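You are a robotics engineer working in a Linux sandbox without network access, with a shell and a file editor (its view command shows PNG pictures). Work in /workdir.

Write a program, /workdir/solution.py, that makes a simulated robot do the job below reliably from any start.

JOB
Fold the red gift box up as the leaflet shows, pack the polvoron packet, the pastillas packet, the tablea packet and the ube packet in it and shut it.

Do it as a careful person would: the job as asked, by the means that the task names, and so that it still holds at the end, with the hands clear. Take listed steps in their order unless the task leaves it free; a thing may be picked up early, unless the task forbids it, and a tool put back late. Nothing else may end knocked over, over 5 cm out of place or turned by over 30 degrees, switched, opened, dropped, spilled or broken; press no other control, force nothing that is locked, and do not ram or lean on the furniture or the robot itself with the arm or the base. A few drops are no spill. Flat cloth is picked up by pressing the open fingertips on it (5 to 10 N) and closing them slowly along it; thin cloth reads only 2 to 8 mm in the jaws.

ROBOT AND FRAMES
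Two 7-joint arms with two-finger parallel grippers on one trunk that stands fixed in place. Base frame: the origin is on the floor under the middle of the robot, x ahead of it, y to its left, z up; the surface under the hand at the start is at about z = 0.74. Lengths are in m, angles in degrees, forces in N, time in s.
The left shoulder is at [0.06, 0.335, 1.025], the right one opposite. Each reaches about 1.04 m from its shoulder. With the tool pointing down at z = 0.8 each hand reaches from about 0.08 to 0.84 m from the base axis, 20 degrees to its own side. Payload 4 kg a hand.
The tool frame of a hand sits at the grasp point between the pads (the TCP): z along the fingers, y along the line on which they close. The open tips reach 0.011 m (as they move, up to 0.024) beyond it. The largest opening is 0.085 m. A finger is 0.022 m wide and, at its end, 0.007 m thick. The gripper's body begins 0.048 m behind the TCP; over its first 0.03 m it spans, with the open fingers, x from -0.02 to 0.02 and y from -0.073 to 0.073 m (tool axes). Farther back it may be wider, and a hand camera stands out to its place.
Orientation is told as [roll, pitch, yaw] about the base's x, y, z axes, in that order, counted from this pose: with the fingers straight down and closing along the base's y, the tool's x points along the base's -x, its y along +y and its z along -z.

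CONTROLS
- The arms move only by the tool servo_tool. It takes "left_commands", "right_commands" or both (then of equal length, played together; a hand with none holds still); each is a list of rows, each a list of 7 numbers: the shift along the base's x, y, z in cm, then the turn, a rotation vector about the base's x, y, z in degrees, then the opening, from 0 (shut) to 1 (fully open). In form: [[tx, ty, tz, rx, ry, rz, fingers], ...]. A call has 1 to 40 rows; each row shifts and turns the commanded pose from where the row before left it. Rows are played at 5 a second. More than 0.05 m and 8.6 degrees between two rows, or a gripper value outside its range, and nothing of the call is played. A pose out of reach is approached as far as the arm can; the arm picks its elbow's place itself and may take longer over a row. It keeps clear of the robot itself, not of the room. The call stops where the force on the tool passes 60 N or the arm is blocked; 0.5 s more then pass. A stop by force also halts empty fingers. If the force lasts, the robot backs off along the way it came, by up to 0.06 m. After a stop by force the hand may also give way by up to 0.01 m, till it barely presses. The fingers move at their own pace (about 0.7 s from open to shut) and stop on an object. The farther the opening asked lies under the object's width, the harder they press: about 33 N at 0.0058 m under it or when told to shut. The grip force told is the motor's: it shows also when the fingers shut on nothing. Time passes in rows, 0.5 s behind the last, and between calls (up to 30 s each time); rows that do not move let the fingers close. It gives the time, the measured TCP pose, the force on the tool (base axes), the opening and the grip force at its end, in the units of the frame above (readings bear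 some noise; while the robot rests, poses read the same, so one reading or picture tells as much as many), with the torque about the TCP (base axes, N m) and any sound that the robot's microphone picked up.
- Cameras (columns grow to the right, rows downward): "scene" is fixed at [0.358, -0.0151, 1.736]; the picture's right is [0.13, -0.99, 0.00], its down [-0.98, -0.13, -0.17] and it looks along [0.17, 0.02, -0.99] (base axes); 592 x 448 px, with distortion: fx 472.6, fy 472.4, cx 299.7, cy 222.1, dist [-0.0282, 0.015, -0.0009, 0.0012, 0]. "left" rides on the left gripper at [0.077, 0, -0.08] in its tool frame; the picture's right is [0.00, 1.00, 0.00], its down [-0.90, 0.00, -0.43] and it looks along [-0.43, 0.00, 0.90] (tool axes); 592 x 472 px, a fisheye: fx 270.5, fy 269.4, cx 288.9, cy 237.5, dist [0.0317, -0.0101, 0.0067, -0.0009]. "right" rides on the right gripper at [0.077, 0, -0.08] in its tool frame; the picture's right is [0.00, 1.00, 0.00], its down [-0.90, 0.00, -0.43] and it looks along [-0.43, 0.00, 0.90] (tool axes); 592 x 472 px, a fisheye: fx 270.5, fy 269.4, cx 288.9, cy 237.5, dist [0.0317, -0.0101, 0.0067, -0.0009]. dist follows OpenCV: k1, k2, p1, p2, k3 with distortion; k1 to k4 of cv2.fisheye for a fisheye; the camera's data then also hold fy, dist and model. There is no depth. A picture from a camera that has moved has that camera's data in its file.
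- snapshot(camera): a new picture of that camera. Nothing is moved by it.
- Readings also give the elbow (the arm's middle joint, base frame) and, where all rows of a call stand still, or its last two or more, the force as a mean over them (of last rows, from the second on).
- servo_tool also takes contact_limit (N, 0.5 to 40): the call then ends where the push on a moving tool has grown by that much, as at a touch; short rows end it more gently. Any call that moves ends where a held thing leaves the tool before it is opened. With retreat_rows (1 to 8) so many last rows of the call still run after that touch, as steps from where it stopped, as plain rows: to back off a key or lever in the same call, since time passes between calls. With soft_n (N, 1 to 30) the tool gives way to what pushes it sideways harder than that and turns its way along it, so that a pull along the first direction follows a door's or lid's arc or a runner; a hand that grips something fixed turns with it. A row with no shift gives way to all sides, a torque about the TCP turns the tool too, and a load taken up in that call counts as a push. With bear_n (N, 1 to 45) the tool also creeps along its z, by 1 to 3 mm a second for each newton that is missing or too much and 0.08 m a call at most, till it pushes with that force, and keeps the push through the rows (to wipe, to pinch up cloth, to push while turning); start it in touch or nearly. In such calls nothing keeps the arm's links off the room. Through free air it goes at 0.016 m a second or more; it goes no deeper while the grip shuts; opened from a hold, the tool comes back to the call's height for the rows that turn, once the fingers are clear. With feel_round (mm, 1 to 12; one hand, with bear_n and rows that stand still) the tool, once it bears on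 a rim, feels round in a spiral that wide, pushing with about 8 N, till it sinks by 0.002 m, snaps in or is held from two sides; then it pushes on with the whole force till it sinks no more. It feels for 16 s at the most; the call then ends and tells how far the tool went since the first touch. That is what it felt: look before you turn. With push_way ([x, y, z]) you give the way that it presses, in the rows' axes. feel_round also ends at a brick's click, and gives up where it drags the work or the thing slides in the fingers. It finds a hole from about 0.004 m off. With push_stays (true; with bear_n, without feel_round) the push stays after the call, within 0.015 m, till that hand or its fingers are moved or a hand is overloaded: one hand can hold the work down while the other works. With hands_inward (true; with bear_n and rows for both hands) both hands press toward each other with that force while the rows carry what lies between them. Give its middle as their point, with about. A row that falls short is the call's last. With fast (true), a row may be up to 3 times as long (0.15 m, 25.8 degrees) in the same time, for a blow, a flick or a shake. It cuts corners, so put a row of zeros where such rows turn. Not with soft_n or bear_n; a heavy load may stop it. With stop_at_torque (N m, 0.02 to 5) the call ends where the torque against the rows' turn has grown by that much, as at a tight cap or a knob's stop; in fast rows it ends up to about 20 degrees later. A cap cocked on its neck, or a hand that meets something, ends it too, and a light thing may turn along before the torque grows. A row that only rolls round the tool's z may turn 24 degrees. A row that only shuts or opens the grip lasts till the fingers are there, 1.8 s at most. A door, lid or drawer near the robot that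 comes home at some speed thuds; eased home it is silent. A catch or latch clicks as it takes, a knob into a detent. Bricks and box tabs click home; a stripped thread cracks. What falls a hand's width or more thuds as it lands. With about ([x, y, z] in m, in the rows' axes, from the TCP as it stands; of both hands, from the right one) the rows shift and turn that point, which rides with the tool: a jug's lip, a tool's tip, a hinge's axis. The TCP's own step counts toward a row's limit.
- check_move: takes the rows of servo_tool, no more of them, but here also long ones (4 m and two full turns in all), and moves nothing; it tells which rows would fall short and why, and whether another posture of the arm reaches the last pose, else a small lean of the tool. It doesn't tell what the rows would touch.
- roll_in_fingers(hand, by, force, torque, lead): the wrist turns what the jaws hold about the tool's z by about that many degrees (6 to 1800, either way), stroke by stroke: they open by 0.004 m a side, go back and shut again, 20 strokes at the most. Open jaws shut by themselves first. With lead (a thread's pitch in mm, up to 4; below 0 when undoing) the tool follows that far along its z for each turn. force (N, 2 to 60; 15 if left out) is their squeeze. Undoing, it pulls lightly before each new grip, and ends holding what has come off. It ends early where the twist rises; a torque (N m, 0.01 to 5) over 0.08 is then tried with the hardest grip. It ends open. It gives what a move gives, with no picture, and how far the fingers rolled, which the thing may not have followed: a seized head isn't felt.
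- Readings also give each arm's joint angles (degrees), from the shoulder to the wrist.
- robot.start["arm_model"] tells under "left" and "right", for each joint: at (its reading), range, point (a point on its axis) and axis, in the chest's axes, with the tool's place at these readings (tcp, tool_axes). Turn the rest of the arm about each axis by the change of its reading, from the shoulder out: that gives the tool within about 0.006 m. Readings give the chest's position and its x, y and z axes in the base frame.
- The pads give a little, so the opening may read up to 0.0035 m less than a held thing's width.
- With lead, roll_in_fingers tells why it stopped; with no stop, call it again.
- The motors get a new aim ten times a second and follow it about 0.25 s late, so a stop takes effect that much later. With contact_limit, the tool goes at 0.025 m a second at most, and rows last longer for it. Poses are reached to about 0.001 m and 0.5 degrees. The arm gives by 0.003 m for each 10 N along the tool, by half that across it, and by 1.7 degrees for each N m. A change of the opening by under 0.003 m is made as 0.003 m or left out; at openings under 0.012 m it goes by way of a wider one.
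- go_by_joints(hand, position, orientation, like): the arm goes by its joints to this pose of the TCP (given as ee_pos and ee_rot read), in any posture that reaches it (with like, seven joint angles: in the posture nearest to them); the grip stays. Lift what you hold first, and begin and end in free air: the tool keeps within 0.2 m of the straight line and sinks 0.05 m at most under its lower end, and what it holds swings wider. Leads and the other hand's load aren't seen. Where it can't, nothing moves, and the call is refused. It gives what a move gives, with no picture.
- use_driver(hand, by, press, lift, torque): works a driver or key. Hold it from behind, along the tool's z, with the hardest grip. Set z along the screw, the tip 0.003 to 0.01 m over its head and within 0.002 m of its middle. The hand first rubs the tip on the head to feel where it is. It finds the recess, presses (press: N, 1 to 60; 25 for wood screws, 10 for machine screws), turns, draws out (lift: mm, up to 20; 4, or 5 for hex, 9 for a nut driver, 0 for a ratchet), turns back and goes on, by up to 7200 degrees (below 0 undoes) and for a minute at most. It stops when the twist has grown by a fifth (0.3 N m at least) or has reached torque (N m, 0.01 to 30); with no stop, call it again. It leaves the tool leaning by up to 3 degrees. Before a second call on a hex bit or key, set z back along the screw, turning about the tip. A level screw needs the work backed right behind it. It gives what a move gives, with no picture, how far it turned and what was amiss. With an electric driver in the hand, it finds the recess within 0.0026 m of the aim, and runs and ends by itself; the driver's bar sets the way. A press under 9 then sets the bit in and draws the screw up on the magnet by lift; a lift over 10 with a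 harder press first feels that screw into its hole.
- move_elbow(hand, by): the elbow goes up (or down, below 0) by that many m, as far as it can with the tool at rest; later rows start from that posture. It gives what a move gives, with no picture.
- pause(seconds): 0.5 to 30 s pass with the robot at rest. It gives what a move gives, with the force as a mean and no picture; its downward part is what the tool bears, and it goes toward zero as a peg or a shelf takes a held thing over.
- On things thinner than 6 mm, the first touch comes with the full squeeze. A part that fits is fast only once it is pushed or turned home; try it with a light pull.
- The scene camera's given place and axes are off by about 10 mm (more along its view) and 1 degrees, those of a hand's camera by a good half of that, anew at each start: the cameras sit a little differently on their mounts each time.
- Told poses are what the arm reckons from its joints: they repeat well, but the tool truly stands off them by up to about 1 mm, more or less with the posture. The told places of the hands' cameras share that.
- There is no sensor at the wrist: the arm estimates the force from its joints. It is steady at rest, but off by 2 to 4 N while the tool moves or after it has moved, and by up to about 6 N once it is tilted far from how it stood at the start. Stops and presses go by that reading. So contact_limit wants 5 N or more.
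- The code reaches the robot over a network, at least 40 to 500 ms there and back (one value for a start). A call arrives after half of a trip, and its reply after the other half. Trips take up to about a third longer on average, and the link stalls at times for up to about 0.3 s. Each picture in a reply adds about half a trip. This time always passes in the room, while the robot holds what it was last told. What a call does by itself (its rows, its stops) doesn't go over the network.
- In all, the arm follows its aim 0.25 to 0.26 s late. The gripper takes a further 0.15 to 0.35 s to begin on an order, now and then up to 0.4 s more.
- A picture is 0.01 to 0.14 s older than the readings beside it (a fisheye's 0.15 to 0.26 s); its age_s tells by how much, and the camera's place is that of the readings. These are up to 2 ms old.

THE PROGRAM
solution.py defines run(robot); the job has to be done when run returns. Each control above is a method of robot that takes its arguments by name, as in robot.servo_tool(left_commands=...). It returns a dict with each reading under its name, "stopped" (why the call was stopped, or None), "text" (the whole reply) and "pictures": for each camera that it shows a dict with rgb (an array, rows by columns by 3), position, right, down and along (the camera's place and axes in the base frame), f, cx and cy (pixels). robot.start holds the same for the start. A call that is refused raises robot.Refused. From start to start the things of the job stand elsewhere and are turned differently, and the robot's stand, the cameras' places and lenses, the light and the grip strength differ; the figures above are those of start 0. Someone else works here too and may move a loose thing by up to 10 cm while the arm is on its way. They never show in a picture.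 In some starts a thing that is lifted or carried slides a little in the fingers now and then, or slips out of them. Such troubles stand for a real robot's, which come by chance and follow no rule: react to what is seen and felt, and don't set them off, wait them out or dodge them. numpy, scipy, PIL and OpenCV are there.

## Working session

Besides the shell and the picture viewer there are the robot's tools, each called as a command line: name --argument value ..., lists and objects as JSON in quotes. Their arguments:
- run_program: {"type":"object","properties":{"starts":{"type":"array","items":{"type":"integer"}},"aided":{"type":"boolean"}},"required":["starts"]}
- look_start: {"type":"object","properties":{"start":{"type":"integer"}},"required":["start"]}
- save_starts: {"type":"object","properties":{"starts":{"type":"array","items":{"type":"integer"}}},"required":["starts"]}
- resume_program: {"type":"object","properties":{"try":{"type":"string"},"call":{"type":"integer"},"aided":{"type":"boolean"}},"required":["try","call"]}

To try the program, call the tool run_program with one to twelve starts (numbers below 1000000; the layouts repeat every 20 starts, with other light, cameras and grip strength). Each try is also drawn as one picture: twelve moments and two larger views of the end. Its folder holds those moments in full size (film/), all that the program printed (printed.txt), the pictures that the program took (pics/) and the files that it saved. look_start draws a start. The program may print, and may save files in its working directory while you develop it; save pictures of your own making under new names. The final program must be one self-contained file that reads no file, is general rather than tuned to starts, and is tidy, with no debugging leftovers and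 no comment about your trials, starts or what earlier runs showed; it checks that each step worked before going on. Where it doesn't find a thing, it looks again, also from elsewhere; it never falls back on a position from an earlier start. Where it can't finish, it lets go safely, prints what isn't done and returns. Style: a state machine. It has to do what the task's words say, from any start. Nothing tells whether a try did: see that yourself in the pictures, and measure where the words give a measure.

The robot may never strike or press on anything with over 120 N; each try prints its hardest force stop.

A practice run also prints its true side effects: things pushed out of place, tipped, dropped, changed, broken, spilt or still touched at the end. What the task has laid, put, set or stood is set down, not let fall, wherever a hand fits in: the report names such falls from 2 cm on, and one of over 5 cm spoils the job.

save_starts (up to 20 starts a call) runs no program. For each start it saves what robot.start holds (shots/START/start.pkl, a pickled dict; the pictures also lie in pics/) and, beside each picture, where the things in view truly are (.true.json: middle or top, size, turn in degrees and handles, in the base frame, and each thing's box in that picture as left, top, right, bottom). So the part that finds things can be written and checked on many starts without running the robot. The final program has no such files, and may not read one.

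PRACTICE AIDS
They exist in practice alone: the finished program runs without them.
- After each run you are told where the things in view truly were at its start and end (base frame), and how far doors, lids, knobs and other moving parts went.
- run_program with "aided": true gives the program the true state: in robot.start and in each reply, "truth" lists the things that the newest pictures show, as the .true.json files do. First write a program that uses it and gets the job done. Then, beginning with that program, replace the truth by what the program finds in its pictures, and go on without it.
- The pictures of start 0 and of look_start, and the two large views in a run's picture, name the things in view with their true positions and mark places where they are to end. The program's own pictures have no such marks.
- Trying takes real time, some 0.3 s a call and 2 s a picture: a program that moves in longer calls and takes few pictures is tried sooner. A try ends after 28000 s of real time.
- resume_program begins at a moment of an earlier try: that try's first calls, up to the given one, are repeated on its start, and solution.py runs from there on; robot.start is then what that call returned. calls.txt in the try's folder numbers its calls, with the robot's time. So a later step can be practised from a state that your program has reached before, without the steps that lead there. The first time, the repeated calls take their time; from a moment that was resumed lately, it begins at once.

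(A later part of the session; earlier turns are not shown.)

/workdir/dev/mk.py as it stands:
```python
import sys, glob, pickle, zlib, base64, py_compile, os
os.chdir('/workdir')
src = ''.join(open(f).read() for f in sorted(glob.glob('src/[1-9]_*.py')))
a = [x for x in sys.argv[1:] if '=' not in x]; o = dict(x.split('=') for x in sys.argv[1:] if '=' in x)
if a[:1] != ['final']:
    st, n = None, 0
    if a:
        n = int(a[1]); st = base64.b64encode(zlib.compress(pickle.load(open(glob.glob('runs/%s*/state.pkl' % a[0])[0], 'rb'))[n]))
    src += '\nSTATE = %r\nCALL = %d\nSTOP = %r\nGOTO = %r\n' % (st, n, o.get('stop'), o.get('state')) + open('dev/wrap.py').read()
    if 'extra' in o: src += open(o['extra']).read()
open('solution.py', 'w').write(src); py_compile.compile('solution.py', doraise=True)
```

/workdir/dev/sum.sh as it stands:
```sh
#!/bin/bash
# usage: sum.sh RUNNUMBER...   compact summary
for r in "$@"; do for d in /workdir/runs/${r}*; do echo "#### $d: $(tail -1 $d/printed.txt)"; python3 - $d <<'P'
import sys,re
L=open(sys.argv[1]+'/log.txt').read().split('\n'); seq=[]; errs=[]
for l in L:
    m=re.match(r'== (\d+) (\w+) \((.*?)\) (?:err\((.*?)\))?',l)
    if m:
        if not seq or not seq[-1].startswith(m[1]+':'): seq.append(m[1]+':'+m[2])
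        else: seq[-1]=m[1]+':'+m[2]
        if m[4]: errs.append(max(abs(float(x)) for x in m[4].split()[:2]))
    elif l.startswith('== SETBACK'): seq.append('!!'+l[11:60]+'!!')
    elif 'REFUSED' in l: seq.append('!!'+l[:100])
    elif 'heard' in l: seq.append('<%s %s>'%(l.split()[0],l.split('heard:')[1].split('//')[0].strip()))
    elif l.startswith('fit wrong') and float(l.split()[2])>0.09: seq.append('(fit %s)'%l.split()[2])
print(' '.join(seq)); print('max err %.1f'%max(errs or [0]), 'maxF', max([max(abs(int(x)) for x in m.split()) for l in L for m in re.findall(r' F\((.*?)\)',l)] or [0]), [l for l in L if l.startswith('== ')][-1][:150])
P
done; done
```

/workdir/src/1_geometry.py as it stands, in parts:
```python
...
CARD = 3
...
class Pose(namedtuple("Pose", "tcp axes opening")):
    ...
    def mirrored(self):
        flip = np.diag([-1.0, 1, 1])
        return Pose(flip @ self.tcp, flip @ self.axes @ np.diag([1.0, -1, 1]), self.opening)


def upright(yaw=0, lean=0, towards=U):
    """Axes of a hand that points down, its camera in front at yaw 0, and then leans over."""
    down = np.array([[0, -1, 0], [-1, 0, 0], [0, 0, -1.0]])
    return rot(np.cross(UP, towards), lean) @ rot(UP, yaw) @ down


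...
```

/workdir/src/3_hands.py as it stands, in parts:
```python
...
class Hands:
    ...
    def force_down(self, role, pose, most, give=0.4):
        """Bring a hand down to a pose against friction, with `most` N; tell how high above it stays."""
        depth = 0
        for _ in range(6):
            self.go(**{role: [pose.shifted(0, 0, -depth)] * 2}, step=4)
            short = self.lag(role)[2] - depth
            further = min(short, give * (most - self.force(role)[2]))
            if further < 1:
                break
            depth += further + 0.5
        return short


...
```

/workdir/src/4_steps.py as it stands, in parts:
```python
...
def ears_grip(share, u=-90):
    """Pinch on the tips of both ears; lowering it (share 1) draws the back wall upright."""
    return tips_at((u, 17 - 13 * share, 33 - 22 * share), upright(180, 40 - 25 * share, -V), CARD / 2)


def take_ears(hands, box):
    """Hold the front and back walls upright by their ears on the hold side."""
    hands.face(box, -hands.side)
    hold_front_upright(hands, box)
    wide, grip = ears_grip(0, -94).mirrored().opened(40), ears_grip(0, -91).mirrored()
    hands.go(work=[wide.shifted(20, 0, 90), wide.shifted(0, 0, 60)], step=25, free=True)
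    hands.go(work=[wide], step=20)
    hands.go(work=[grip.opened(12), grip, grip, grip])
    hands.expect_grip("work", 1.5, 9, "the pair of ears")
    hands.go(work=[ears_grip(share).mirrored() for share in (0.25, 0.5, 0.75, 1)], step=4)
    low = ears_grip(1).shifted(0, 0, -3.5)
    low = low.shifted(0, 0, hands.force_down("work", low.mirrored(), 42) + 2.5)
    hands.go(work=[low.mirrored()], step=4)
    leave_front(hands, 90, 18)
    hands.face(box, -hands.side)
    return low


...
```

```bash
cd /workdir; grep -n -E "take_ears|force_down|fold_side" runs/054_start4/log.txt | cut -c1-220 | head -50; grep -h -E "force_down|take_ears" runs/053_start*/log.txt | cut -c1-200 | head -60
```

```text
8:132 take_ears:810  L(94 1 112) F(-1 -2 3) w40 j120,-84,-41,43 g0 box(-0 0 0)  
9:133 take_ears:811  L(94 0 52) F(-1 1 2) w40 j121,-71,-43,29 g0 box(-0 0 0)  
10:134 take_ears:812  L(91 1 52) F(-1 -1 2) w3 j120,-71,-43,30 g40 box(-0 0 0) LBE 90 LFE 89 
11:135 take_ears:814  L(88 1 48) F(1 -3 26) w3 j103,-120,-38,90 g40 box(-0 0 0) B 75 LBE 92 LFE 92 
12:136 force_down:592  L(88 0 47) F(2 -5 29) w3 j103,-120,-38,89 g40 box(-0 0 0) B 76 
13:137 force_down:592  L(86 -0 45) F(1 -7 37) w4 j104,-120,-37,89 g40 box(-0 -1 0) B 78 F 91 LBE 94 LFE 94 
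14:138 force_down:592  L(86 -1 43) F(1 -7 38) w4 j104,-119,-37,89 g40 box(-0 -1 -1) B 80 
15:139 force_down:592  L(86 -1 42) F(3 -8 39) w4 j104,-119,-37,89 g41 box(-0 -1 -1) B 82 
16:140 force_down:592  L(86 -2 40) F(3 -8 39) w4 j104,-119,-37,89 g40 box(-0 -1 -1) B 84 
17:141 force_down:592  L(87 -2 39) F(3 -8 40) w3 j104,-119,-37,88 g40 box(-0 -1 -1)  
18:142 take_ears:817  L(90 -3 41) F(-1 1 2) w3 j104,-120,-38,90 g40 box(-0 -1 0) tilt1 LBE 90 LFE 90 
20:144 fold_side:855  L(-98 -3 45) F(3 -1 2) w3 j111,-117,-22,88 box(-2 -2 0) tilt11 LI 2 LR 3 LW 6 
21:145 fold_side:856  R(263 -0 126) F(-3 1 2) w0 j99,19,55,175 box(-3 -2 0) tilt11  
22:146 fold_side:857  R(222 1 44) F(-2 -1 3) w0 j103,43,49,158 box(-3 -2 0) tilt11  
23:147 fold_side:858  L(-90 -3 42) F(0 -0 0) w3 j104,-121,-37,91 box(0 -1 0) tilt1 LR 1 LW 1 RI 9 RR 10 RW 12 
24:148 fold_side:860  R(136 -0 103) F(1 0 2) w75 j106,44,46,132 box(0 -1 0) tilt1 RBE 89 RFE 89 RI 5 RW 88 
25:149 fold_side:860  R(83 -1 75) F(-0 1 3) w55 j102,49,50,117 box(-1 -1 -1) tilt1 RI 12 RR 91 RW 90 
26:150 fold_side:860  R(80 -1 32) F(-2 2 3) w32 j100,54,52,111 box(0 -1 -1) tilt1 RI 68 
27:151 fold_side:862  R(83 -1 33) F(0 1 1) w24 j100,54,52,111 box(-1 -1 -1) tilt1 RI 82 RR 84 
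28:152 fold_side:862  R(85 -1 34) F(-2 2 0) w22 j100,53,52,112 box(1 -1 -1) tilt1 RI 86 RR 82 RW 89 
29:153 fold_side:862  R(87 -1 34) F(0 1 -0) w17 j101,54,52,111 box(0 -1 -1) tilt1 RI 100 RR 73 
30:154 fold_side:862  R(89 -1 33) F(-1 0 3) w13 j101,54,52,111 box(0 -1 0) tilt1 RI 107 RR 70 
31:155 fold_side:862  R(91 -1 33) F(-1 1 4) w9 j101,54,52,112 box(0 -1 0) tilt1 RI 110 
32:156 fold_side:864  R(90 -0 33) F(0 0 5) w9 j101,54,52,112 box(0 -1 0) tilt1  
33:157 fold_side:866  R(89 -1 115) F(0 1 1) w0 j97,46,61,117 box(0 -1 0) tilt1 RI 106 RR 74 
34:158 fold_side:868  R(90 -0 96) F(-1 -0 1) w0 j97,47,60,117 box(0 -1 0) tilt1  
35:159 fold_side:869  R(88 1 90) F(1 -3 19) w0 j98,47,59,117 box(-1 -2 0) RI 94 RR 85 RW 90 heard: click, click
36:160 fold_side:870  R(99 -10 150) F(-0 1 0) w0 j96,42,65,120 box(0 -1 0) tilt1  
48:172 fold_side:855  R(-103 -15 67) F(1 1 -0) w10 j115,59,34,108 box(-2 -0 0) tilt11  
49:173 fold_side:856  L(265 0 126) F(-2 -1 -1) w0 j105,30,45,156 box(-2 -0 0) tilt11  
50:174 fold_side:857  L(221 0 44) F(2 -1 -0) w0 j107,37,32,152 box(-2 -0 0) tilt11  
51:175 fold_side:858  R(-91 -15 64) F(-0 2 2) w10 j111,59,44,102 box(1 1 0) tilt1 LI 7 LR 8 LW 14 
52:176 fold_side:860  L(135 1 104) F(0 -3 0) w75 j102,35,40,129 box(1 -0 0) LBE 90 LI 6 LR 6 LW 89 
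53:177 fold_side:860  L(82 1 75) F(1 -0 2) w55 j91,39,50,117 box(-0 -0 0) LFE 90 LI 9 LR 93 
54:178 fold_side:860  L(80 1 32) F(-1 -1 4) w31 j87,43,54,113 box(-0 -0 0) LI 60 LR 99 
55:179 fold_side:862  L(83 1 33) F(0 -2 3) w25 j88,42,53,113 box(1 -0 0) LI 76 LR 88 
56:180 fold_side:862  L(84 1 34) F(-2 -1 1) w22 j88,42,53,113 box(1 -0 0) LI 87 LR 81 
57:181 fold_side:862  L(86 1 34) F(-1 -1 2) w18 j88,42,53,113 box(1 -0 0) LI 97 LR 75 
58:182 fold_side:862  L(88 1 34) F(-1 -1 4) w13 j88,43,53,113 box(1 -0 0) LI 106 LR 70 
59:183 fold_side:862  L(89 2 34) F(-2 -0 3) w9 j88,43,53,113 box(-0 -0 0) LR 74 
60:184 fold_side:864  L(89 2 34) F(-1 0 3) w9 j88,43,53,113 box(-0 -0 0)  
61:185 fold_side:866  L(88 1 115) F(-2 -2 -0) w0 j85,37,62,117 box(1 -0 0) LI 102 LR 77 
62:186 fold_side:868  L(89 -1 96) F(1 -1 2) w0 j86,38,60,116 box(1 -0 0)  
63:187 fold_side:869  L(88 0 90) F(3 -4 19) w0 j87,39,59,116 box(1 -0 0) LI 92 LR 87 heard: click, click
64:188 fold_side:870  L(99 -10 150) F(0 -2 0) w0 j86,35,65,118 box(1 -0 0) F 89 
153 take_ears:808  L(93 1 112) F(0 3 2) w41 j122,-80,-49,43 box(1 0 -0)  stops so far: 1, the hardest at 60 N
154 take_ears:809  L(94 1 52) F(1 1 0) w41 j123,-69,-53,32 box(1 0 -0) B 66 stops so far: 1, the hardest at 60 N
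155 take_ears:810  L(91 1 52) F(0 3 2) w3 j123,-69,-53,32 box(1 0 -0) LBE 90 LFE 90 stops so far: 1, the hardest at 60 N
156 take_ears:812  L(89 1 45) F(5 2 20) w3 j106,-111,-43,84 box(1 0 -0) B 80 LBE 92 LFE 92 stops so far: 1, the hardest at 60 N
157 force_down:592  L(88 -0 43) F(5 -1 25) w3 j106,-111,-42,83 box(1 -1 -0) B 82 F 91 stops so far: 1, the hardest at 60 N
158 force_down:592  L(88 -1 33) F(5 -3 35) w3 j106,-109,-42,82 box(-0 -2 -1) B 92 stops so far: 1, the hardest at 60 N
159 force_down:592  L(88 -1 33) F(7 -5 41) w3 j106,-109,-41,82 box(-0 -2 -1)  stops so far: 1, the hardest at 60 N
160 force_down:592  L(88 -1 32) F(7 -8 44) w3 j107,-109,-41,81 box(-0 -2 -1)  stops so far: 1, the hardest at 60 N
161 force_down:592  L(88 -0 30) F(7 -7 45) w3 j107,-108,-41,81 box(-0 -2 -1)  stops so far: 1, the hardest at 60 N
162 force_down:597  L(91 -2 31) F(1 2 4) w3 j106,-110,-42,83 box(1 -2 -0) LBE 90 stops so far: 1, the hardest at 60 N
132 take_ears:808  L(93 2 112) F(-1 -2 0) w40 j126,-75,-50,43 box(-0 0 0) B 66 
133 take_ears:809  L(94 1 52) F(0 -2 1) w40 j127,-64,-57,32 box(-0 0 0)  
134 take_ears:810  L(91 2 52) F(0 -1 0) w3 j127,-64,-57,32 box(-0 0 0) LBE 89 LFE 89 
135 take_ears:812  L(89 1 46) F(1 -1 19) w3 j109,-108,-41,84 box(-0 0 0) B 79 LBE 91 LFE 91 
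136 force_down:592  L(88 -0 44) F(2 -2 24) w3 j109,-107,-41,84 box(-0 0 0) B 82 
137 force_down:592  L(87 -1 34) F(2 -6 31) w3 j110,-106,-40,82 box(-1 -1 -1) B 91 F 92 
138 force_down:592  L(87 -1 32) F(5 -7 38) w3 j110,-105,-40,82 box(-1 -1 -1)  
139 force_down:592  L(87 -0 31) F(4 -6 40) w3 j110,-105,-40,81 box(-1 -1 -1)  
140 force_down:597  L(90 -2 31) F(0 1 3) w3 j110,-106,-40,83 box(-0 -2 0) tilt1  
132 take_ears:808  L(94 0 111) F(1 -1 -0) w40 j120,-84,-40,43 box(-0 1 0)  
133 take_ears:809  L(94 1 51) F(-1 -1 2) w40 j121,-71,-43,29 box(-0 1 0)  
134 take_ears:810  L(91 1 51) F(1 -0 2) w3 j120,-72,-43,30 box(-0 1 0) LBE 89 LFE 89 
135 take_ears:812  L(88 2 48) F(1 -0 21) w3 j104,-120,-37,89 box(-0 1 0) B 75 LBE 91 LFE 91 
136 force_down:592  L(87 1 47) F(2 -5 28) w3 j104,-120,-37,89 box(-0 1 0) LBE 93 
137 force_down:592  L(85 -1 37) F(2 -8 43) w4 j104,-118,-36,87 box(-1 0 -1) B 87 F 92 LBE 94 LFE 94 
138 force_down:592  L(85 -2 32) F(5 -12 49) w4 j104,-117,-35,86 box(-1 -1 -1) B 92 
139 force_down:592  L(85 -2 32) F(6 -12 52) w4 j104,-117,-35,86 box(-1 -1 -1)  
140 force_down:597  L(89 -2 33) F(-2 -0 5) w3 j104,-118,-36,88 box(-1 0 -1) LBE 90 LFE 90 
171 take_ears:808  L(94 2 111) F(-1 -0 1) w40 j119,-82,-48,45 box(1 0 1)  
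172 take_ears:809  L(94 2 51) F(2 0 3) w40 j120,-71,-51,33 box(1 0 1)  
173 take_ears:810  L(91 2 52) F(-0 1 2) w3 j120,-72,-51,34 box(1 0 1) LBE 90 LFE 90 
174 take_ears:812  L(90 2 48) F(1 -0 20) w3 j103,-113,-43,84 box(1 0 1) B 80 
175 force_down:592  L(89 1 46) F(2 -5 26) w3 j103,-112,-43,84 box(1 0 1) B 83 LBE 91 LFE 91 
176 force_down:592  L(87 -1 37) F(3 -8 40) w4 j104,-111,-42,83 box(0 -1 -0) B 92 F 92 LBE 93 LFE 93 
177 force_down:592  L(87 -1 36) F(6 -11 54) w3 j104,-111,-42,82 box(0 -2 -0)  
178 force_down:592  L(87 -1 35) F(7 -12 56) w3 j104,-110,-42,82 box(0 -2 -0) RW 0 
179 force_down:597  L(89 -0 35) F(-0 -1 10) w3 j103,-112,-42,84 box(0 -1 -0) LBE 90 LFE 90 
210 take_ears:808  L(95 2 111) F(2 -0 3) w40 j120,-81,-48,44 box(1 1 -0)  
211 take_ears:809  L(94 1 51) F(0 0 2) w40 j120,-71,-51,33 box(1 1 -0)  
212 take_ears:810  L(90 1 51) F(1 -0 0) w3 j120,-71,-51,33 box(1 1 -0) LBE 90 LFE 90 
213 take_ears:812  L(89 2 47) F(4 -2 22) w3 j104,-112,-43,84 box(1 -0 -0) B 80 
214 force_down:592  L(89 1 45) F(4 -4 25) w3 j104,-112,-43,84 box(1 -0 -0) B 82 LBE 92 LFE 92 
215 force_down:592  L(86 -1 36) F(4 -9 39) w4 j104,-111,-42,83 box(-0 -1 -1) B 92 F 92 LBE 94 LFE 94 
216 force_down:592  L(87 -1 35) F(6 -11 52) w4 j104,-111,-42,83 box(-0 -1 -1)  
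217 force_down:592  L(87 -0 35) F(-1 -3 7) w3 j104,-111,-42,82 box(-1 -0 -1) LBE 92 LFE 92 stops so far: 1, the hardest at 60 N // stopped in row 2 (left hand): the force on the tool passed its limit 
231 take_ears:808  L(94 2 112) F(0 -0 0) w40 j118,-83,-48,46 box(-0 1 -0)  stops so far: 1, the hardest at 60 N
232 take_ears:809  L(94 1 51) F(1 -0 1) w40 j119,-73,-51,34 box(-0 1 -0)  stops so far: 1, the hardest at 60 N
233 take_ears:810  L(91 1 51) F(-1 0 1) w3 j119,-73,-51,34 box(-0 1 -0) LBE 88 LFE 89 stops so far: 1, the hardest at 60 N
234 take_ears:812  L(89 1 48) F(1 -1 25) w3 j102,-113,-44,84 box(-0 1 -0) B 79 LBE 92 LFE 92 stops so far: 1, the hardest at 60 N
235 force_down:592  L(87 1 48) F(1 -3 31) w3 j102,-113,-44,84 box(-0 1 -0)  stops so far: 1, the hardest at 60 N
236 force_down:592  L(86 -0 38) F(6 -6 45) w3 j102,-112,-43,83 box(-1 0 -0) B 89 F 92 LBE 93 LFE 94 stops so far: 1, the hardest at 60 N
237 force_down:592  L(86 -1 34) F(8 -10 54) w4 j103,-111,-42,82 box(-1 0 -1) B 92 stops so far: 1, the hardest at 60 N
238 force_down:597  L(89 -1 35) F(-2 2 8) w3 j102,-112,-43,84 box(-1 0 -0) LBE 90 LFE 90 stops so far: 1, the hardest at 60 N
150 take_ears:808  R(92 0 111) F(1 -1 0) w40 j126,-75,-52,42 box(-1 1 0)  stops so far: 1, the hardest at 60 N
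151 take_ears:809  R(94 2 52) F(1 -2 0) w40 j127,-64,-57,32 box(-1 1 0)  stops so far: 1, the hardest at 60 N
152 take_ears:810  R(92 2 52) F(2 -2 1) w3 j127,-65,-57,32 box(-1 1 0) RBE 89 RFE 89 stops so far: 1, the hardest at 60 N
153 take_ears:812  R(88 2 46) F(2 2 20) w3 j109,-108,-43,84 box(-1 1 0) B 80 RBE 92 RFE 92 stops so far: 1, the hardest at 60 N
154 force_down:592  R(88 1 44) F(3 -0 24) w3 j109,-107,-42,84 box(-1 -0 0) B 82 F 91 stops so far: 1, the hardest at 60 N
155 force_down:592  R(88 -0 33) F(4 -4 31) w3 j109,-105,-42,82 box(-2 -1 1) B 92 stops so far: 1, the hardest at 60 N
156 force_down:592  R(88 0 32) F(5 -6 35) w3 j110,-105,-41,81 box(-2 -1 1)  stops so far: 1, the hardest at 60 N
```

```bash
cd /workdir; python3 - <<'E'
import re
p='src/4_steps.py'; s=open(p).read()
s=s.replace("upright(180, 40 - 25 * share, -V), CARD / 2)","upright(180, 40 - 25 * share, -V))")
s=s.replace('low.mirrored(), 42) + 2.5','low.mirrored(), 48) + 2.5')
open(p,'w').write(s)
p='src/3_hands.py'; s=open(p).read()
s=s.replace("""        depth = 0
        for _ in range(6):""","""        depth = 0
        for _ in range(8):""")
open(p,'w').write(s)
E
python3 dev/mk.py
```

```text
(no output)
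```

run_program --starts '[1,4,6,7,8,9]' --aided true

```text
start 1: the program ran to its end; ended at 682 s after 352 calls; force stops 0; side effects: none; picture: runs/055_start1/film.png
truly, at the start (base frame, m): red gift box middle [0.476, 0.006, 0.741], turned -93.0 degrees; polvoron packet middle [0.434, 0.3, 0.751], turned -98.0 degrees; red gift box inside top [0.48, 0.006, 0.743], turned -93.0 degrees; pastillas packet middle [0.599, 0.321, 0.75], turned -95.0 degrees; tablea packet middle [0.449, -0.297, 0.752], turned -86.0 degrees; ube packet middle [0.56, -0.273, 0.749], turned -115.0 degrees; red gift box left inner wall middle [0.486, 0.2, 0.741], turned to 0.0 degrees (shut 90.0, open 0.0); red gift box left wall top middle [0.484, 0.166, 0.741], turned to 0.0 degrees (shut 90.0, open 0.0); red gift box left outer wall middle [0.482, 0.131, 0.741], turned to -0.0 degrees (shut 90.0, open 0.0); red gift box left back ear middle [0.571, 0.118, 0.741], turned to 0.0 degrees (shut 90.0, open 0.0); red gift box left front ear middle [0.393, 0.127, 0.741], turned to -0.0 degrees (shut 90.0, open 0.0); red gift box right inner wall middle [0.467, -0.188, 0.741], turned to 0.0 degrees (shut 90.0, open 0.0); red gift box right wall top middle [0.468, -0.153, 0.741], turned to 0.0 degrees (shut 90.0, open 0.0); red gift box right outer wall middle [0.47, -0.119, 0.741], turned to -0.0 degrees (shut 90.0, open 0.0); red gift box right back ear middle [0.559, -0.114, 0.741], turned to 0.0 degrees (shut 90.0, open 0.0); red gift box left lid wing middle [0.661, 0.102, 0.741], turned to 0.0 degrees (shut 90.0, open 0.0)
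truly, at the end (base frame, m): red gift box left wall top middle [0.496, 0.091, 0.805], turned to 89.0 degrees (shut 90.0, open 0.0); red gift box right wall top middle [0.489, -0.089, 0.805], turned to 86.2 degrees (shut 90.0, open 0.0); red gift box left outer wall middle [0.496, 0.095, 0.773], turned to 89.6 degrees (shut 90.0, open 0.0); red gift box right outer wall middle [0.489, -0.092, 0.773], turned to 89.6 degrees (shut 90.0, open 0.0); red gift box left lid wing middle [0.496, 0.082, 0.779], turned to 91.4 degrees (shut 90.0, open 0.0); red gift box left inner wall middle [0.496, 0.087, 0.774], turned to 90.3 degrees (shut 90.0, open 0.0); red gift box right lid wing middle [0.49, -0.08, 0.779], turned to 90.9 degrees (shut 90.0, open 0.0); red gift box right inner wall middle [0.489, -0.085, 0.774], turned to 93.1 degrees (shut 90.0, open 0.0); red gift box lid middle [0.493, 0.001, 0.802], turned to 91.1 degrees (shut 90.0, open 0.0); red gift box front wall middle [0.433, 0.004, 0.773], turned to 89.2 degrees (shut 90.0, open 0.0); red gift box back wall middle [0.551, -0.001, 0.773], turned to 91.2 degrees (shut 90.0, open 0.0); box leaflet middle [0.895, 0.035, 0.873], turned -83.0 degrees
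truly, parts that move: red gift box left inner wall turns from 90 (shut) to 0 (open) degrees: 0 at the start, 0 to 109.7 on the way, 90.3 at the end; red gift box left wall top turns from 90 (shut) to 0 (open) degrees: 0 at the start, 0 to 98 on the way, 89 at the end; red gift box left outer wall turns from 90 (shut) to 0 (open) degrees: -0 at the start, -0 to 90.4 on the way, 89.6 at the end; red gift box left back ear turns from 90 (shut) to 0 (open) degrees: 0 at the start, -30.6 to 156.7 on the way, 89.5 at the end; red gift box left front ear turns from 90 (shut) to 0 (open) degrees: -0 at the start, -0 to 164.9 on the way, 89.5 at the end; red gift box right inner wall turns from 90 (shut) to 0 (open) degrees: 0 at the start, 0 to 107.3 on the way, 93.1 at the end; red gift box right wall top turns from 90 (shut) to 0 (open) degrees: 0 at the start, 0 to 98.3 on the way, 86.2 at the end; red gift box right outer wall turns from 90 (shut) to 0 (open) degrees: -0 at the start, -0 to 90.4 on the way, 89.6 at the end
pack: the packet is not in the fingers
pack: the packet is not in the fingers
The box is folded, packed and shut.

start 4: the program ran to its end; ended at 612 s after 305 calls; force stops 0; side effects: none; picture: runs/055_start4/film.png
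truly, at the start (base frame, m): red gift box middle [0.444, -0.114, 0.741], turned -95.0 degrees; polvoron packet middle [0.424, 0.207, 0.751], turned -91.0 degrees; red gift box inside top [0.448, -0.114, 0.743], turned -95.0 degrees; pastillas packet middle [0.575, 0.189, 0.75], turned -76.0 degrees; tablea packet middle [0.426, -0.402, 0.752], turned -113.0 degrees; ube packet middle [0.576, -0.42, 0.749], turned -92.0 degrees; red gift box left inner wall middle [0.46, 0.08, 0.741], turned to 0.0 degrees (shut 90.0, open 0.0); red gift box left back ear middle [0.542, -0.005, 0.741], turned to 0.0 degrees (shut 90.0, open 0.0); red gift box left wall top middle [0.457, 0.045, 0.741], turned to 0.0 degrees (shut 90.0, open 0.0); red gift box left outer wall middle [0.454, 0.011, 0.741], turned to -0.0 degrees (shut 90.0, open 0.0); red gift box left lid wing middle [0.632, -0.023, 0.741], turned to 0.0 degrees (shut 90.0, open 0.0); red gift box left front ear middle [0.364, 0.009, 0.741], turned to -0.0 degrees (shut 90.0, open 0.0); red gift box back wall middle [0.534, -0.121, 0.741], turned to -0.0 degrees (shut 90.0, open 0.0); red gift box right inner wall middle [0.428, -0.307, 0.741], turned to 0.0 degrees (shut 90.0, open 0.0); red gift box lid middle [0.623, -0.128, 0.741], turned to -0.0 degrees (shut 90.0, open 0.0); red gift box right wall top middle [0.431, -0.273, 0.741], turned to 0.0 degrees (shut 90.0, open 0.0)
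truly, at the end (base frame, m): red gift box middle [0.496, -0.048, 0.741], turned -91.0 degrees; polvoron packet middle [0.531, -0.013, 0.754], turned -91.0 degrees; red gift box inside top [0.5, -0.048, 0.743], turned -91.0 degrees; pastillas packet middle [0.532, -0.086, 0.753], turned -91.0 degrees; tablea packet middle [0.487, -0.204, 0.752], turned 0.0 degrees; ube packet middle [0.576, -0.42, 0.749], turned -92.0 degrees; red gift box right lid wing middle [0.574, -0.154, 0.859], turned to -1.3 degrees (shut 90.0, open 0.0); red gift box left lid wing middle [0.576, 0.057, 0.859], turned to -0.6 degrees (shut 90.0, open 0.0); red gift box tuck flap middle [0.602, -0.049, 0.94], turned to -0.0 degrees (shut 90.0, open 0.0); red gift box left wall top middle [0.497, 0.043, 0.805], turned to 86.0 degrees (shut 90.0, open 0.0); red gift box right wall top middle [0.495, -0.138, 0.805], turned to 85.4 degrees (shut 90.0, open 0.0); red gift box left outer wall middle [0.498, 0.046, 0.773], turned to 89.6 degrees (shut 90.0, open 0.0); red gift box right outer wall middle [0.495, -0.141, 0.773], turned to 89.6 degrees (shut 90.0, open 0.0); red gift box lid middle [0.574, -0.049, 0.859], turned to -17.9 degrees (shut 90.0, open 0.0); red gift box left inner wall middle [0.497, 0.039, 0.774], turned to 93.4 degrees (shut 90.0, open 0.0); red gift box right inner wall middle [0.495, -0.134, 0.774], turned to 93.9 degrees (shut 90.0, open 0.0)
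truly, parts that move: red gift box left inner wall turns from 90 (shut) to 0 (open) degrees: 0 at the start, -0.1 to 106.5 on the way, 93.4 at the end; red gift box left back ear turns from 90 (shut) to 0 (open) degrees: 0 at the start, -14.1 to 160.4 on the way, 89.5 at the end; red gift box left wall top turns from 90 (shut) to 0 (open) degrees: 0 at the start, 0 to 98.7 on the way, 86 at the end; red gift box left outer wall turns from 90 (shut) to 0 (open) degrees: -0 at the start, -0 to 90.4 on the way, 89.6 at the end; red gift box left lid wing turns from 90 (shut) to 0 (open) degrees: 0 at the start, -0.6 to 0.6 on the way, -0.6 at the end; red gift box left front ear turns from 90 (shut) to 0 (open) degrees: -0 at the start, -0 to 161.6 on the way, 89.5 at the end; red gift box back wall turns from 90 (shut) to 0 (open) degrees: -0 at the start, -0.7 to 149 on the way, 89.3 at the end; red gift box right inner wall turns from 90 (shut) to 0 (open) degrees: 0 at the start, 0 to 109.6 on the way, 93.9 at the end
pack: the packet is not in the fingers
pack: a finger came down on something
pack: a finger came down on something
pack: a finger came down on something
Not finished: could not pack the tablea packet; stopped at the step 'pack'.

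start 6: the program ran to its end; ended at 733 s after 349 calls; force stops 0; side effects: none; picture: runs/055_start6/film.png
truly, at the start (base frame, m): red gift box middle [0.534, -0.063, 0.741], turned -71.0 degrees; polvoron packet middle [0.523, 0.215, 0.751], turned -93.0 degrees; red gift box inside top [0.538, -0.061, 0.743], turned -71.0 degrees; pastillas packet middle [0.631, 0.227, 0.75], turned -77.0 degrees; tablea packet middle [0.49, -0.368, 0.752], turned -122.0 degrees; ube packet middle [0.602, -0.356, 0.749], turned -96.0 degrees; red gift box right inner wall middle [0.597, -0.246, 0.741], turned to 0.0 degrees (shut 90.0, open 0.0); red gift box right front ear middle [0.488, -0.202, 0.741], turned to -0.0 degrees (shut 90.0, open 0.0); red gift box right wall top middle [0.586, -0.214, 0.741], turned to 0.0 degrees (shut 90.0, open 0.0); red gift box right outer wall middle [0.575, -0.181, 0.741], turned to -0.0 degrees (shut 90.0, open 0.0); red gift box left inner wall middle [0.471, 0.121, 0.741], turned to 0.0 degrees (shut 90.0, open 0.0); red gift box left wall top middle [0.482, 0.088, 0.741], turned to 0.0 degrees (shut 90.0, open 0.0); red gift box left outer wall middle [0.493, 0.055, 0.741], turned to -0.0 degrees (shut 90.0, open 0.0); red gift box left front ear middle [0.412, 0.018, 0.741], turned to -0.0 degrees (shut 90.0, open 0.0); red gift box left back ear middle [0.581, 0.076, 0.741], turned to 0.0 degrees (shut 90.0, open 0.0); red gift box right back ear middle [0.656, -0.143, 0.741], turned to 0.0 degrees (shut 90.0, open 0.0)
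truly, at the end (base frame, m): red gift box middle [0.481, -0.001, 0.741], turned -89.0 degrees; red gift box left wall top middle [0.48, 0.089, 0.805], turned to 87.3 degrees (shut 90.0, open 0.0); red gift box right wall top middle [0.482, -0.091, 0.805], turned to 86.6 degrees (shut 90.0, open 0.0); red gift box left outer wall middle [0.479, 0.092, 0.773], turned to 89.6 degrees (shut 90.0, open 0.0); red gift box right outer wall middle [0.482, -0.095, 0.773], turned to 89.6 degrees (shut 90.0, open 0.0); red gift box left lid wing middle [0.48, 0.08, 0.779], turned to 91.0 degrees (shut 90.0, open 0.0); red gift box left inner wall middle [0.48, 0.085, 0.774], turned to 92.0 degrees (shut 90.0, open 0.0); red gift box right lid wing middle [0.483, -0.083, 0.779], turned to 91.7 degrees (shut 90.0, open 0.0); red gift box right inner wall middle [0.482, -0.088, 0.774], turned to 92.7 degrees (shut 90.0, open 0.0); red gift box lid middle [0.481, -0.001, 0.802], turned to 91.1 degrees (shut 90.0, open 0.0); red gift box back wall middle [0.539, 0.0, 0.773], turned to 91.2 degrees (shut 90.0, open 0.0); red gift box tuck flap middle [0.425, -0.002, 0.772], turned to 88.5 degrees (shut 90.0, open 0.0); red gift box front wall middle [0.422, -0.002, 0.773], turned to 89.2 degrees (shut 90.0, open 0.0)
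truly, parts that move: red gift box right inner wall turns from 90 (shut) to 0 (open) degrees: 0 at the start, 0 to 105.4 on the way, 92.7 at the end; red gift box right front ear turns from 90 (shut) to 0 (open) degrees: -0 at the start, -0 to 164.3 on the way, 89.5 at the end; red gift box right wall top turns from 90 (shut) to 0 (open) degrees: 0 at the start, -0.1 to 98.8 on the way, 86.6 at the end; red gift box right outer wall turns from 90 (shut) to 0 (open) degrees: -0 at the start, -0 to 90.4 on the way, 89.6 at the end; red gift box left inner wall turns from 90 (shut) to 0 (open) degrees: 0 at the start, -0.1 to 104.1 on the way, 92 at the end; red gift box left wall top turns from 90 (shut) to 0 (open) degrees: 0 at the start, -0.1 to 99 on the way, 87.3 at the end; red gift box left outer wall turns from 90 (shut) to 0 (open) degrees: -0 at the start, -0 to 90.4 on the way, 89.6 at the end; red gift box left front ear turns from 90 (shut) to 0 (open) degrees: -0 at the start, -0 to 165.3 on the way, 89.5 at the end
The box is folded, packed and shut.

start 7: the program ran to its end; ended at 700 s after 371 calls; force stops 0; side effects: none; picture: runs/055_start7/film.png
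truly, at the start (base frame, m): red gift box middle [0.511, -0.038, 0.741], turned -70.0 degrees; polvoron packet middle [0.496, 0.303, 0.751], turned -105.0 degrees; red gift box inside top [0.515, -0.036, 0.743], turned -70.0 degrees; pastillas packet middle [0.646, 0.299, 0.75], turned -88.0 degrees; tablea packet middle [0.495, -0.328, 0.752], turned -54.0 degrees; ube packet middle [0.648, -0.307, 0.749], turned -89.0 degrees; red gift box right front ear middle [0.467, -0.177, 0.741], turned to -0.0 degrees (shut 90.0, open 0.0); red gift box right inner wall middle [0.577, -0.22, 0.741], turned to 0.0 degrees (shut 90.0, open 0.0); red gift box right wall top middle [0.566, -0.188, 0.741], turned to 0.0 degrees (shut 90.0, open 0.0); red gift box right outer wall middle [0.554, -0.155, 0.741], turned to -0.0 degrees (shut 90.0, open 0.0); red gift box left inner wall middle [0.444, 0.145, 0.741], turned to 0.0 degrees (shut 90.0, open 0.0); red gift box left wall top middle [0.456, 0.113, 0.741], turned to 0.0 degrees (shut 90.0, open 0.0); red gift box left outer wall middle [0.468, 0.08, 0.741], turned to -0.0 degrees (shut 90.0, open 0.0); red gift box left front ear middle [0.387, 0.041, 0.741], turned to -0.0 degrees (shut 90.0, open 0.0); red gift box front wall middle [0.426, -0.069, 0.741], turned to 0.0 degrees (shut 90.0, open 0.0); red gift box left back ear middle [0.555, 0.102, 0.741], turned to 0.0 degrees (shut 90.0, open 0.0)
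truly, at the end (base frame, m): red gift box right wall top middle [0.504, -0.096, 0.805], turned to 86.2 degrees (shut 90.0, open 0.0); red gift box left wall top middle [0.5, 0.085, 0.805], turned to 87.7 degrees (shut 90.0, open 0.0); red gift box right outer wall middle [0.504, -0.099, 0.773], turned to 89.6 degrees (shut 90.0, open 0.0); red gift box left outer wall middle [0.5, 0.088, 0.773], turned to 89.6 degrees (shut 90.0, open 0.0); red gift box right lid wing middle [0.504, -0.087, 0.779], turned to 90.8 degrees (shut 90.0, open 0.0); red gift box right inner wall middle [0.504, -0.092, 0.774], turned to 93.1 degrees (shut 90.0, open 0.0); red gift box left lid wing middle [0.501, 0.076, 0.779], turned to 91.3 degrees (shut 90.0, open 0.0); red gift box left inner wall middle [0.5, 0.081, 0.774], turned to 91.6 degrees (shut 90.0, open 0.0); red gift box lid middle [0.503, -0.005, 0.802], turned to 91.5 degrees (shut 90.0, open 0.0); red gift box tuck flap middle [0.446, -0.007, 0.772], turned to 88.1 degrees (shut 90.0, open 0.0); red gift box front wall middle [0.443, -0.007, 0.773], turned to 89.4 degrees (shut 90.0, open 0.0); red gift box back wall middle [0.56, -0.004, 0.773], turned to 90.8 degrees (shut 90.0, open 0.0)
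truly, parts that move: red gift box right front ear turns from 90 (shut) to 0 (open) degrees: -0 at the start, -0 to 163.5 on the way, 89.5 at the end; red gift box right inner wall turns from 90 (shut) to 0 (open) degrees: 0 at the start, 0 to 100.9 on the way, 93.1 at the end; red gift box right wall top turns from 90 (shut) to 0 (open) degrees: 0 at the start, -0.1 to 98.6 on the way, 86.2 at the end; red gift box right outer wall turns from 90 (shut) to 0 (open) degrees: -0 at the start, -0 to 90.4 on the way, 89.6 at the end; red gift box left inner wall turns from 90 (shut) to 0 (open) degrees: 0 at the start, -0.1 to 100.2 on the way, 91.6 at the end; red gift box left wall top turns from 90 (shut) to 0 (open) degrees: 0 at the start, -0.1 to 97.4 on the way, 87.7 at the end; red gift box left outer wall turns from 90 (shut) to 0 (open) degrees: -0 at the start, -0 to 90.4 on the way, 89.6 at the end; red gift box left front ear turns from 90 (shut) to 0 (open) degrees: -0 at the start, -0 to 163.6 on the way, 89.5 at the end
pack: the packet is not in the fingers
The box is folded, packed and shut.

start 8: the program ran to its end; ended at 678 s after 330 calls; force stops 0; side effects: none; picture: runs/055_start8/film.png
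truly, at the start (base frame, m): red gift box middle [0.485, -0.081, 0.741], turned -80.0 degrees; polvoron packet middle [0.447, 0.241, 0.751], turned -118.0 degrees; red gift box inside top [0.489, -0.08, 0.743], turned -80.0 degrees; pastillas packet middle [0.568, 0.211, 0.75], turned -94.0 degrees; tablea packet middle [0.443, -0.353, 0.752], turned -104.0 degrees; ube packet middle [0.563, -0.381, 0.749], turned -69.0 degrees; red gift box right inner wall middle [0.52, -0.272, 0.741], turned to 0.0 degrees (shut 90.0, open 0.0); red gift box right wall top middle [0.514, -0.238, 0.741], turned to 0.0 degrees (shut 90.0, open 0.0); red gift box right front ear middle [0.419, -0.212, 0.741], turned to -0.0 degrees (shut 90.0, open 0.0); red gift box right outer wall middle [0.508, -0.204, 0.741], turned to -0.0 degrees (shut 90.0, open 0.0); red gift box left wall top middle [0.456, 0.076, 0.741], turned to 0.0 degrees (shut 90.0, open 0.0); red gift box left inner wall middle [0.45, 0.11, 0.741], turned to 0.0 degrees (shut 90.0, open 0.0); red gift box left outer wall middle [0.463, 0.042, 0.741], turned to -0.0 degrees (shut 90.0, open 0.0); red gift box left front ear middle [0.376, 0.017, 0.741], turned to -0.0 degrees (shut 90.0, open 0.0); red gift box right back ear middle [0.594, -0.179, 0.741], turned to 0.0 degrees (shut 90.0, open 0.0); red gift box left back ear middle [0.552, 0.049, 0.741], turned to 0.0 degrees (shut 90.0, open 0.0)
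truly, at the end (base frame, m): red gift box left wall top middle [0.481, 0.088, 0.805], turned to 88.0 degrees (shut 90.0, open 0.0); red gift box right wall top middle [0.482, -0.093, 0.805], turned to 85.3 degrees (shut 90.0, open 0.0); red gift box left outer wall middle [0.48, 0.091, 0.773], turned to 89.6 degrees (shut 90.0, open 0.0); red gift box right outer wall middle [0.482, -0.096, 0.773], turned to 89.6 degrees (shut 90.0, open 0.0); red gift box left lid wing middle [0.481, 0.079, 0.779], turned to 91.7 degrees (shut 90.0, open 0.0); red gift box right lid wing middle [0.483, -0.084, 0.779], turned to 92.0 degrees (shut 90.0, open 0.0); red gift box right inner wall middle [0.482, -0.089, 0.774], turned to 94.0 degrees (shut 90.0, open 0.0); red gift box left inner wall middle [0.481, 0.084, 0.774], turned to 91.3 degrees (shut 90.0, open 0.0); red gift box lid middle [0.482, -0.003, 0.802], turned to 91.2 degrees (shut 90.0, open 0.0); red gift box tuck flap middle [0.425, -0.003, 0.772], turned to 88.3 degrees (shut 90.0, open 0.0); red gift box front wall middle [0.422, -0.003, 0.773], turned to 89.3 degrees (shut 90.0, open 0.0); red gift box back wall middle [0.54, -0.002, 0.773], turned to 91.0 degrees (shut 90.0, open 0.0); box leaflet middle [0.893, -0.086, 0.873], turned -89.0 degrees
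truly, parts that move: red gift box right inner wall turns from 90 (shut) to 0 (open) degrees: 0 at the start, 0 to 108.2 on the way, 94 at the end; red gift box right wall top turns from 90 (shut) to 0 (open) degrees: 0 at the start, 0 to 98.2 on the way, 85.3 at the end; red gift box right front ear turns from 90 (shut) to 0 (open) degrees: -0 at the start, -0 to 164.9 on the way, 89.5 at the end; red gift box right outer wall turns from 90 (shut) to 0 (open) degrees: -0 at the start, -0 to 90.4 on the way, 89.6 at the end; red gift box left wall top turns from 90 (shut) to 0 (open) degrees: 0 at the start, 0 to 99 on the way, 88 at the end; red gift box left inner wall turns from 90 (shut) to 0 (open) degrees: 0 at the start, 0 to 109.6 on the way, 91.3 at the end; red gift box left outer wall turns from 90 (shut) to 0 (open) degrees: -0 at the start, -0 to 90.4 on the way, 89.6 at the end; red gift box left front ear turns from 90 (shut) to 0 (open) degrees: -0 at the start, -0.1 to 163.1 on the way, 89.5 at the end
The box is folded, packed and shut.

start 9: the program ran to its end; ended at 694 s after 317 calls; force stops 0; side effects: none; picture: runs/055_start9/film.png
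truly, at the start (base frame, m): red gift box middle [0.433, 0.035, 0.741], turned -105.0 degrees; polvoron packet middle [0.463, 0.344, 0.751], turned -96.0 degrees; red gift box inside top [0.437, 0.034, 0.743], turned -105.0 degrees; pastillas packet middle [0.591, 0.296, 0.75], turned -116.0 degrees; tablea packet middle [0.444, -0.277, 0.752], turned -122.0 degrees; ube packet middle [0.556, -0.255, 0.749], turned -78.0 degrees; red gift box right back ear middle [0.49, -0.1, 0.741], turned to 0.0 degrees (shut 90.0, open 0.0); red gift box right lid wing middle [0.581, -0.112, 0.741], turned to 0.0 degrees (shut 90.0, open 0.0); red gift box right wall top middle [0.393, -0.119, 0.741], turned to 0.0 degrees (shut 90.0, open 0.0); red gift box right outer wall middle [0.402, -0.086, 0.741], turned to -0.0 degrees (shut 90.0, open 0.0); red gift box right inner wall middle [0.384, -0.153, 0.741], turned to 0.0 degrees (shut 90.0, open 0.0); red gift box back wall middle [0.521, 0.012, 0.741], turned to -0.0 degrees (shut 90.0, open 0.0); red gift box lid middle [0.607, -0.01, 0.741], turned to -0.0 degrees (shut 90.0, open 0.0); red gift box tuck flap middle [0.689, -0.032, 0.741], turned to -0.0 degrees (shut 90.0, open 0.0); red gift box left outer wall middle [0.465, 0.156, 0.741], turned to -0.0 degrees (shut 90.0, open 0.0); red gift box left wall top middle [0.474, 0.19, 0.741], turned to 0.0 degrees (shut 90.0, open 0.0)
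truly, at the end (base frame, m): red gift box left wall top middle [0.484, 0.092, 0.805], turned to 86.2 degrees (shut 90.0, open 0.0); red gift box right wall top middle [0.48, -0.088, 0.805], turned to 86.7 degrees (shut 90.0, open 0.0); red gift box left outer wall middle [0.484, 0.096, 0.773], turned to 89.6 degrees (shut 90.0, open 0.0); red gift box right outer wall middle [0.48, -0.091, 0.773], turned to 89.6 degrees (shut 90.0, open 0.0); red gift box left lid wing middle [0.484, 0.083, 0.779], turned to 91.9 degrees (shut 90.0, open 0.0); red gift box left inner wall middle [0.484, 0.089, 0.774], turned to 93.1 degrees (shut 90.0, open 0.0); red gift box right lid wing middle [0.481, -0.079, 0.779], turned to 91.0 degrees (shut 90.0, open 0.0); red gift box right inner wall middle [0.48, -0.084, 0.774], turned to 92.6 degrees (shut 90.0, open 0.0); red gift box lid middle [0.482, 0.002, 0.802], turned to 91.3 degrees (shut 90.0, open 0.0); red gift box front wall middle [0.423, 0.003, 0.773], turned to 89.3 degrees (shut 90.0, open 0.0); red gift box back wall middle [0.54, 0.001, 0.773], turned to 91.0 degrees (shut 90.0, open 0.0); box leaflet middle [0.88, 0.032, 0.873], turned -80.0 degrees
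truly, parts that move: red gift box right back ear turns from 90 (shut) to 0 (open) degrees: 0 at the start, -6.3 to 159.9 on the way, 89.5 at the end; red gift box right lid wing turns from 90 (shut) to 0 (open) degrees: 0 at the start, -1.6 to 171.7 on the way, 91 at the end; red gift box right wall top turns from 90 (shut) to 0 (open) degrees: 0 at the start, -0.1 to 98.6 on the way, 86.7 at the end; red gift box right outer wall turns from 90 (shut) to 0 (open) degrees: -0 at the start, -0 to 90.4 on the way, 89.6 at the end; red gift box right inner wall turns from 90 (shut) to 0 (open) degrees: 0 at the start, -0.1 to 109.7 on the way, 92.6 at the end; red gift box back wall turns from 90 (shut) to 0 (open) degrees: -0 at the start, -0.8 to 144 on the way, 91 at the end; red gift box lid turns from 90 (shut) to 0 (open) degrees: -0 at the start, -35.9 to 91.3 on the way, 91.3 at the end; red gift box tuck flap turns from 90 (shut) to 0 (open) degrees: -0 at the start, -0.5 to 111.2 on the way, 88.3 at the end
The box is folded, packed and shut.
```

```bash
cd /workdir; dev/sum.sh 055; grep -n -E "pick_up|stow|push_back|hover|find|SETBACK|== .* pack" runs/055_start4/log.txt | cut -c1-230 | tail -48
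```

```text
#### /workdir/runs/055_start1: The box is folded, packed and shut.
0:survey 19:front 40:back 75:ears 104:ears 125:sides <159 click, click> 166:sides <190 click, click> 195:pack !!the packet is not in the fingers!! 209:pack 226:pack 246:pack !!the packet is not in the fingers!! 260:pack 274:pack 288:flaps 305:flaps 317:shut 352:end
max err 2.2 maxF 32 == 352 end (493 -0 -2.5) err(0.6 -1.4 -0.5) Lid 91/91 T 89/88 LWg 92/91 RWg 88/91
#### /workdir/runs/055_start4: Not finished: could not pack the tablea packet; stopped at the step 'pack'.
0:survey 19:front 41:back 76:ears 105:ears 126:sides <171 click, click> 178:sides <199 click, click> 204:pack 221:pack 238:pack !!the packet is not in the fingers!! 255:pack !!a finger came down on something!! 272:pack !!a finger came down on something!! 286:pack !!a finger came down on something!! 300:pack 305:end
max err 0.9 maxF 46 == 305 end (497 -48 -0.8) err(0.8 -0.0 0.2) Lid -17/-18
#### /workdir/runs/055_start6: The box is folded, packed and shut.
0:survey 19:front 46:back 81:ears 110:ears 131:sides <164 click, click> 171:sides <192 click, click> 197:pack 214:pack 234:pack 248:pack 260:pack 277:flaps 302:flaps 314:shut 349:end
max err 2.1 maxF 43 == 349 end (481 -2 1.0) err(0.2 -0.6 -0.0) Lid 91/91 T 89/88 LWg 96/91 RWg 90/92
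#### /workdir/runs/055_start7: The box is folded, packed and shut.
0:survey 19:front 40:back 75:ears 104:ears 125:sides <158 click, click> 165:sides <184 click, click> 193:pack 210:pack !!the packet is not in the fingers!! 227:pack 244:pack 258:pack 275:flaps 292:flaps 304:shut 339:shut 371:end
max err 1.4 maxF 42 == 371 end (502 -6 1.1) err(-0.3 0.2 0.1) Lid 91/92 T 89/88 LWg 91/91 RWg 91/91
#### /workdir/runs/055_start8: The box is folded, packed and shut.
0:survey 19:front 40:back 75:ears 104:ears 125:sides <160 click, click> 167:sides <188 click, click> 193:pack 210:pack 230:pack 244:pack 258:flaps 283:flaps 295:shut 330:end
max err 1.5 maxF 48 == 330 end (481 -4 0.5) err(0.1 -0.7 -0.5) Lid 91/91 T 89/88 LWg 102/92 RWg 94/92
#### /workdir/runs/055_start9: The box is folded, packed and shut.
0:survey 19:front 40:back 75:ears 104:ears 125:sides <156 click, click> 163:sides <184 click, click> 189:pack 206:pack 226:pack 240:pack 254:flaps 271:flaps 283:shut 317:end
max err 1.1 maxF 33 == 317 end (482 2 -1.4) err(-0.5 0.1 -0.4) Lid 90/91 T 89/88 LWg 87/92 RWg 90/91
225:229 stow:1008  L(-35 1 107) F(-1 -1 -1) w36 j66,20,66,34 box(0 -1 -0) pas(-37 0 86 y-89 t0) 
226:230 stow:1010  L(-36 0 35) F(-1 0 3) w36 j69,21,57,33 box(0 -1 -0) pas(-38 0 14 y-89 t0) 
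227:231 stow:1016  L(-35 -0 65) F(-1 -0 1) w43 j68,20,60,33 box(0 -1 -0)  
228:232 push_back:1027  L(-35 -33 57) F(-0 -1 -1) w19 j74,39,62,108 box(0 -1 -0)  
229:233 push_back:1028  L(-35 -33 33) F(1 -1 1) w19 j75,40,59,107 box(0 -1 -0)  
230:234 push_back:1030  L(-35 2 33) F(0 1 0) w19 j68,40,63,112 box(0 0 -0) pas(-37 36 14 y-89 t0) 
231:235 stow:1019  L(-35 2 124) F(-1 -0 -0) w19 j64,37,73,114 box(0 0 -0)  
234:== 238 pack (496 -54 0.2) err(-0.0 -0.2 0.2) Lid -17/-18
235:find pastillas (533 -100 -5) uv(46 37) (60, 36, 20) err(1.0 -9.1 -6)
236:== 238 pack (496 -54 0.2) err(-0.0 -0.2 0.2) Lid -17/-18
237:find tablea None 
239:find tablea (425 -402 -24) uv(347 -72) (52, 36, 24) err(-1.2 0.3 -1)
242:244 hover:983  R(348 -73 122) F(-0 0 1) w85 j116,22,43,55 box(-0 0 -0)  
243:find tablea (425 -402 -24) uv(347 -72) (52, 36, 24) err(-0.9 0.2 -1)
244:246 pick_up:988  R(348 -71 67) F(-0 1 -1) w60 j118,28,34,50 box(-0 0 -0)  
245:247 pick_up:989  R(347 -72 32) F(-1 0 2) w60 j120,32,28,46 box(-0 0 -0)  
246:248 pick_up:991  R(347 -72 32) F(-1 -0 2) w36 j120,32,28,46 box(-0 0 -0)  
247:249 stow:1008  R(106 -11 107) F(-1 0 1) w0 j99,46,60,118 box(-0 0 -0) tab(150 -10 13 y0 t0) stopped in row 25 (right hand): the held thing left the tool; the commanded pose is now the measured one
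248:250 stow:1008  R(-27 -19 107) F(-1 1 0) w0 j87,45,64,109 box(-0 0 -0)  
249:== SETBACK the packet is not in the fingers
254:== 255 pack (496 -54 0.3) err(0.4 -0.2 0.3) Lid -17/-18
255:find tablea None 
257:find tablea None 
259:find tablea (487 -203 -91) uv(149 -10) (52, 36, 24) err(-0.1 0.5 -1)
262:264 hover:983  R(149 -80 122) F(-1 1 1) w85 j113,42,53,118 box(-0 -0 -0)  
263:find tablea (487 -205 -89) uv(151 -10) (52, 36, 24) err(-0.2 -1.1 1)
264:266 pick_up:988  R(152 -10 67) F(-2 1 1) w59 j105,5,39,-19 box(-0 -0 -0)  
265:267 pick_up:989  R(152 -10 39) F(-1 1 2) w59 j106,5,34,-19 box(-0 -0 -0)  stopped in row 1 (right hand): the force on the tool changed by as much as was asked; the commanded pose now lies on the row's line, as far along as the
266:== SETBACK a finger came down on something
271:== 272 pack (496 -53 0.1) err(0.2 -0.1 0.1) Lid -17/-18
272:find tablea None 
274:find tablea (486 -212 -90) uv(159 -10) (52, 24, 36) err(-1.0 -7.7 0)
277:278 hover:983  R(159 -11 124) F(-2 1 0) w84 j103,2,47,-17 box(-0 -0 -0)  
278:find tablea (485 -204 -89) uv(151 -11) (52, 36, 24) err(-1.7 0.1 1)
279:280 pick_up:988  R(151 -10 68) F(1 0 0) w60 j105,3,38,-18 box(-0 -0 -0)  
280:281 pick_up:989  R(151 -10 40) F(0 1 1) w60 j106,3,34,-18 box(-0 -0 -0)  stopped in row 2 (right hand): the force on the tool changed by as much as was asked; the commanded pose now lies on the row's line, as far along as the 
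281:== SETBACK a finger came down on something
286:== 286 pack (496 -52 -0.2) err(0.4 -0.2 -0.2) Lid -17/-18
287:find tablea None 
289:find tablea (487 -211 -91) uv(159 -9) (52, 24, 36) err(-0.4 -7.2 -1)
292:292 hover:983  R(159 -80 122) F(-1 1 1) w85 j114,36,49,125 box(-0 -0 0)  
293:find tablea (487 -206 -89) uv(153 -9) (52, 36, 24) err(-0.1 -1.5 1)
294:294 pick_up:988  R(153 -7 67) F(1 1 1) w61 j105,-1,38,-14 box(-0 -0 0)  
295:295 pick_up:989  R(154 -9 37) F(-0 0 2) w61 j107,-2,33,-14 box(-1 -0 0) pas(37 36 14 y-90 t0) stopped in row 2 (right hand): the force on the tool changed by as much as was asked; the commanded pose now lies on the row's line,
296:== SETBACK a finger came down on something
301:== 300 pack (497 -48 -0.8) err(0.8 -0.0 0.2) Lid -17/-18
302:find tablea None 
304:find tablea (487 -206 -90) uv(158 -8) (52, 36, 24) err(-0.4 -2.0 -0)
```

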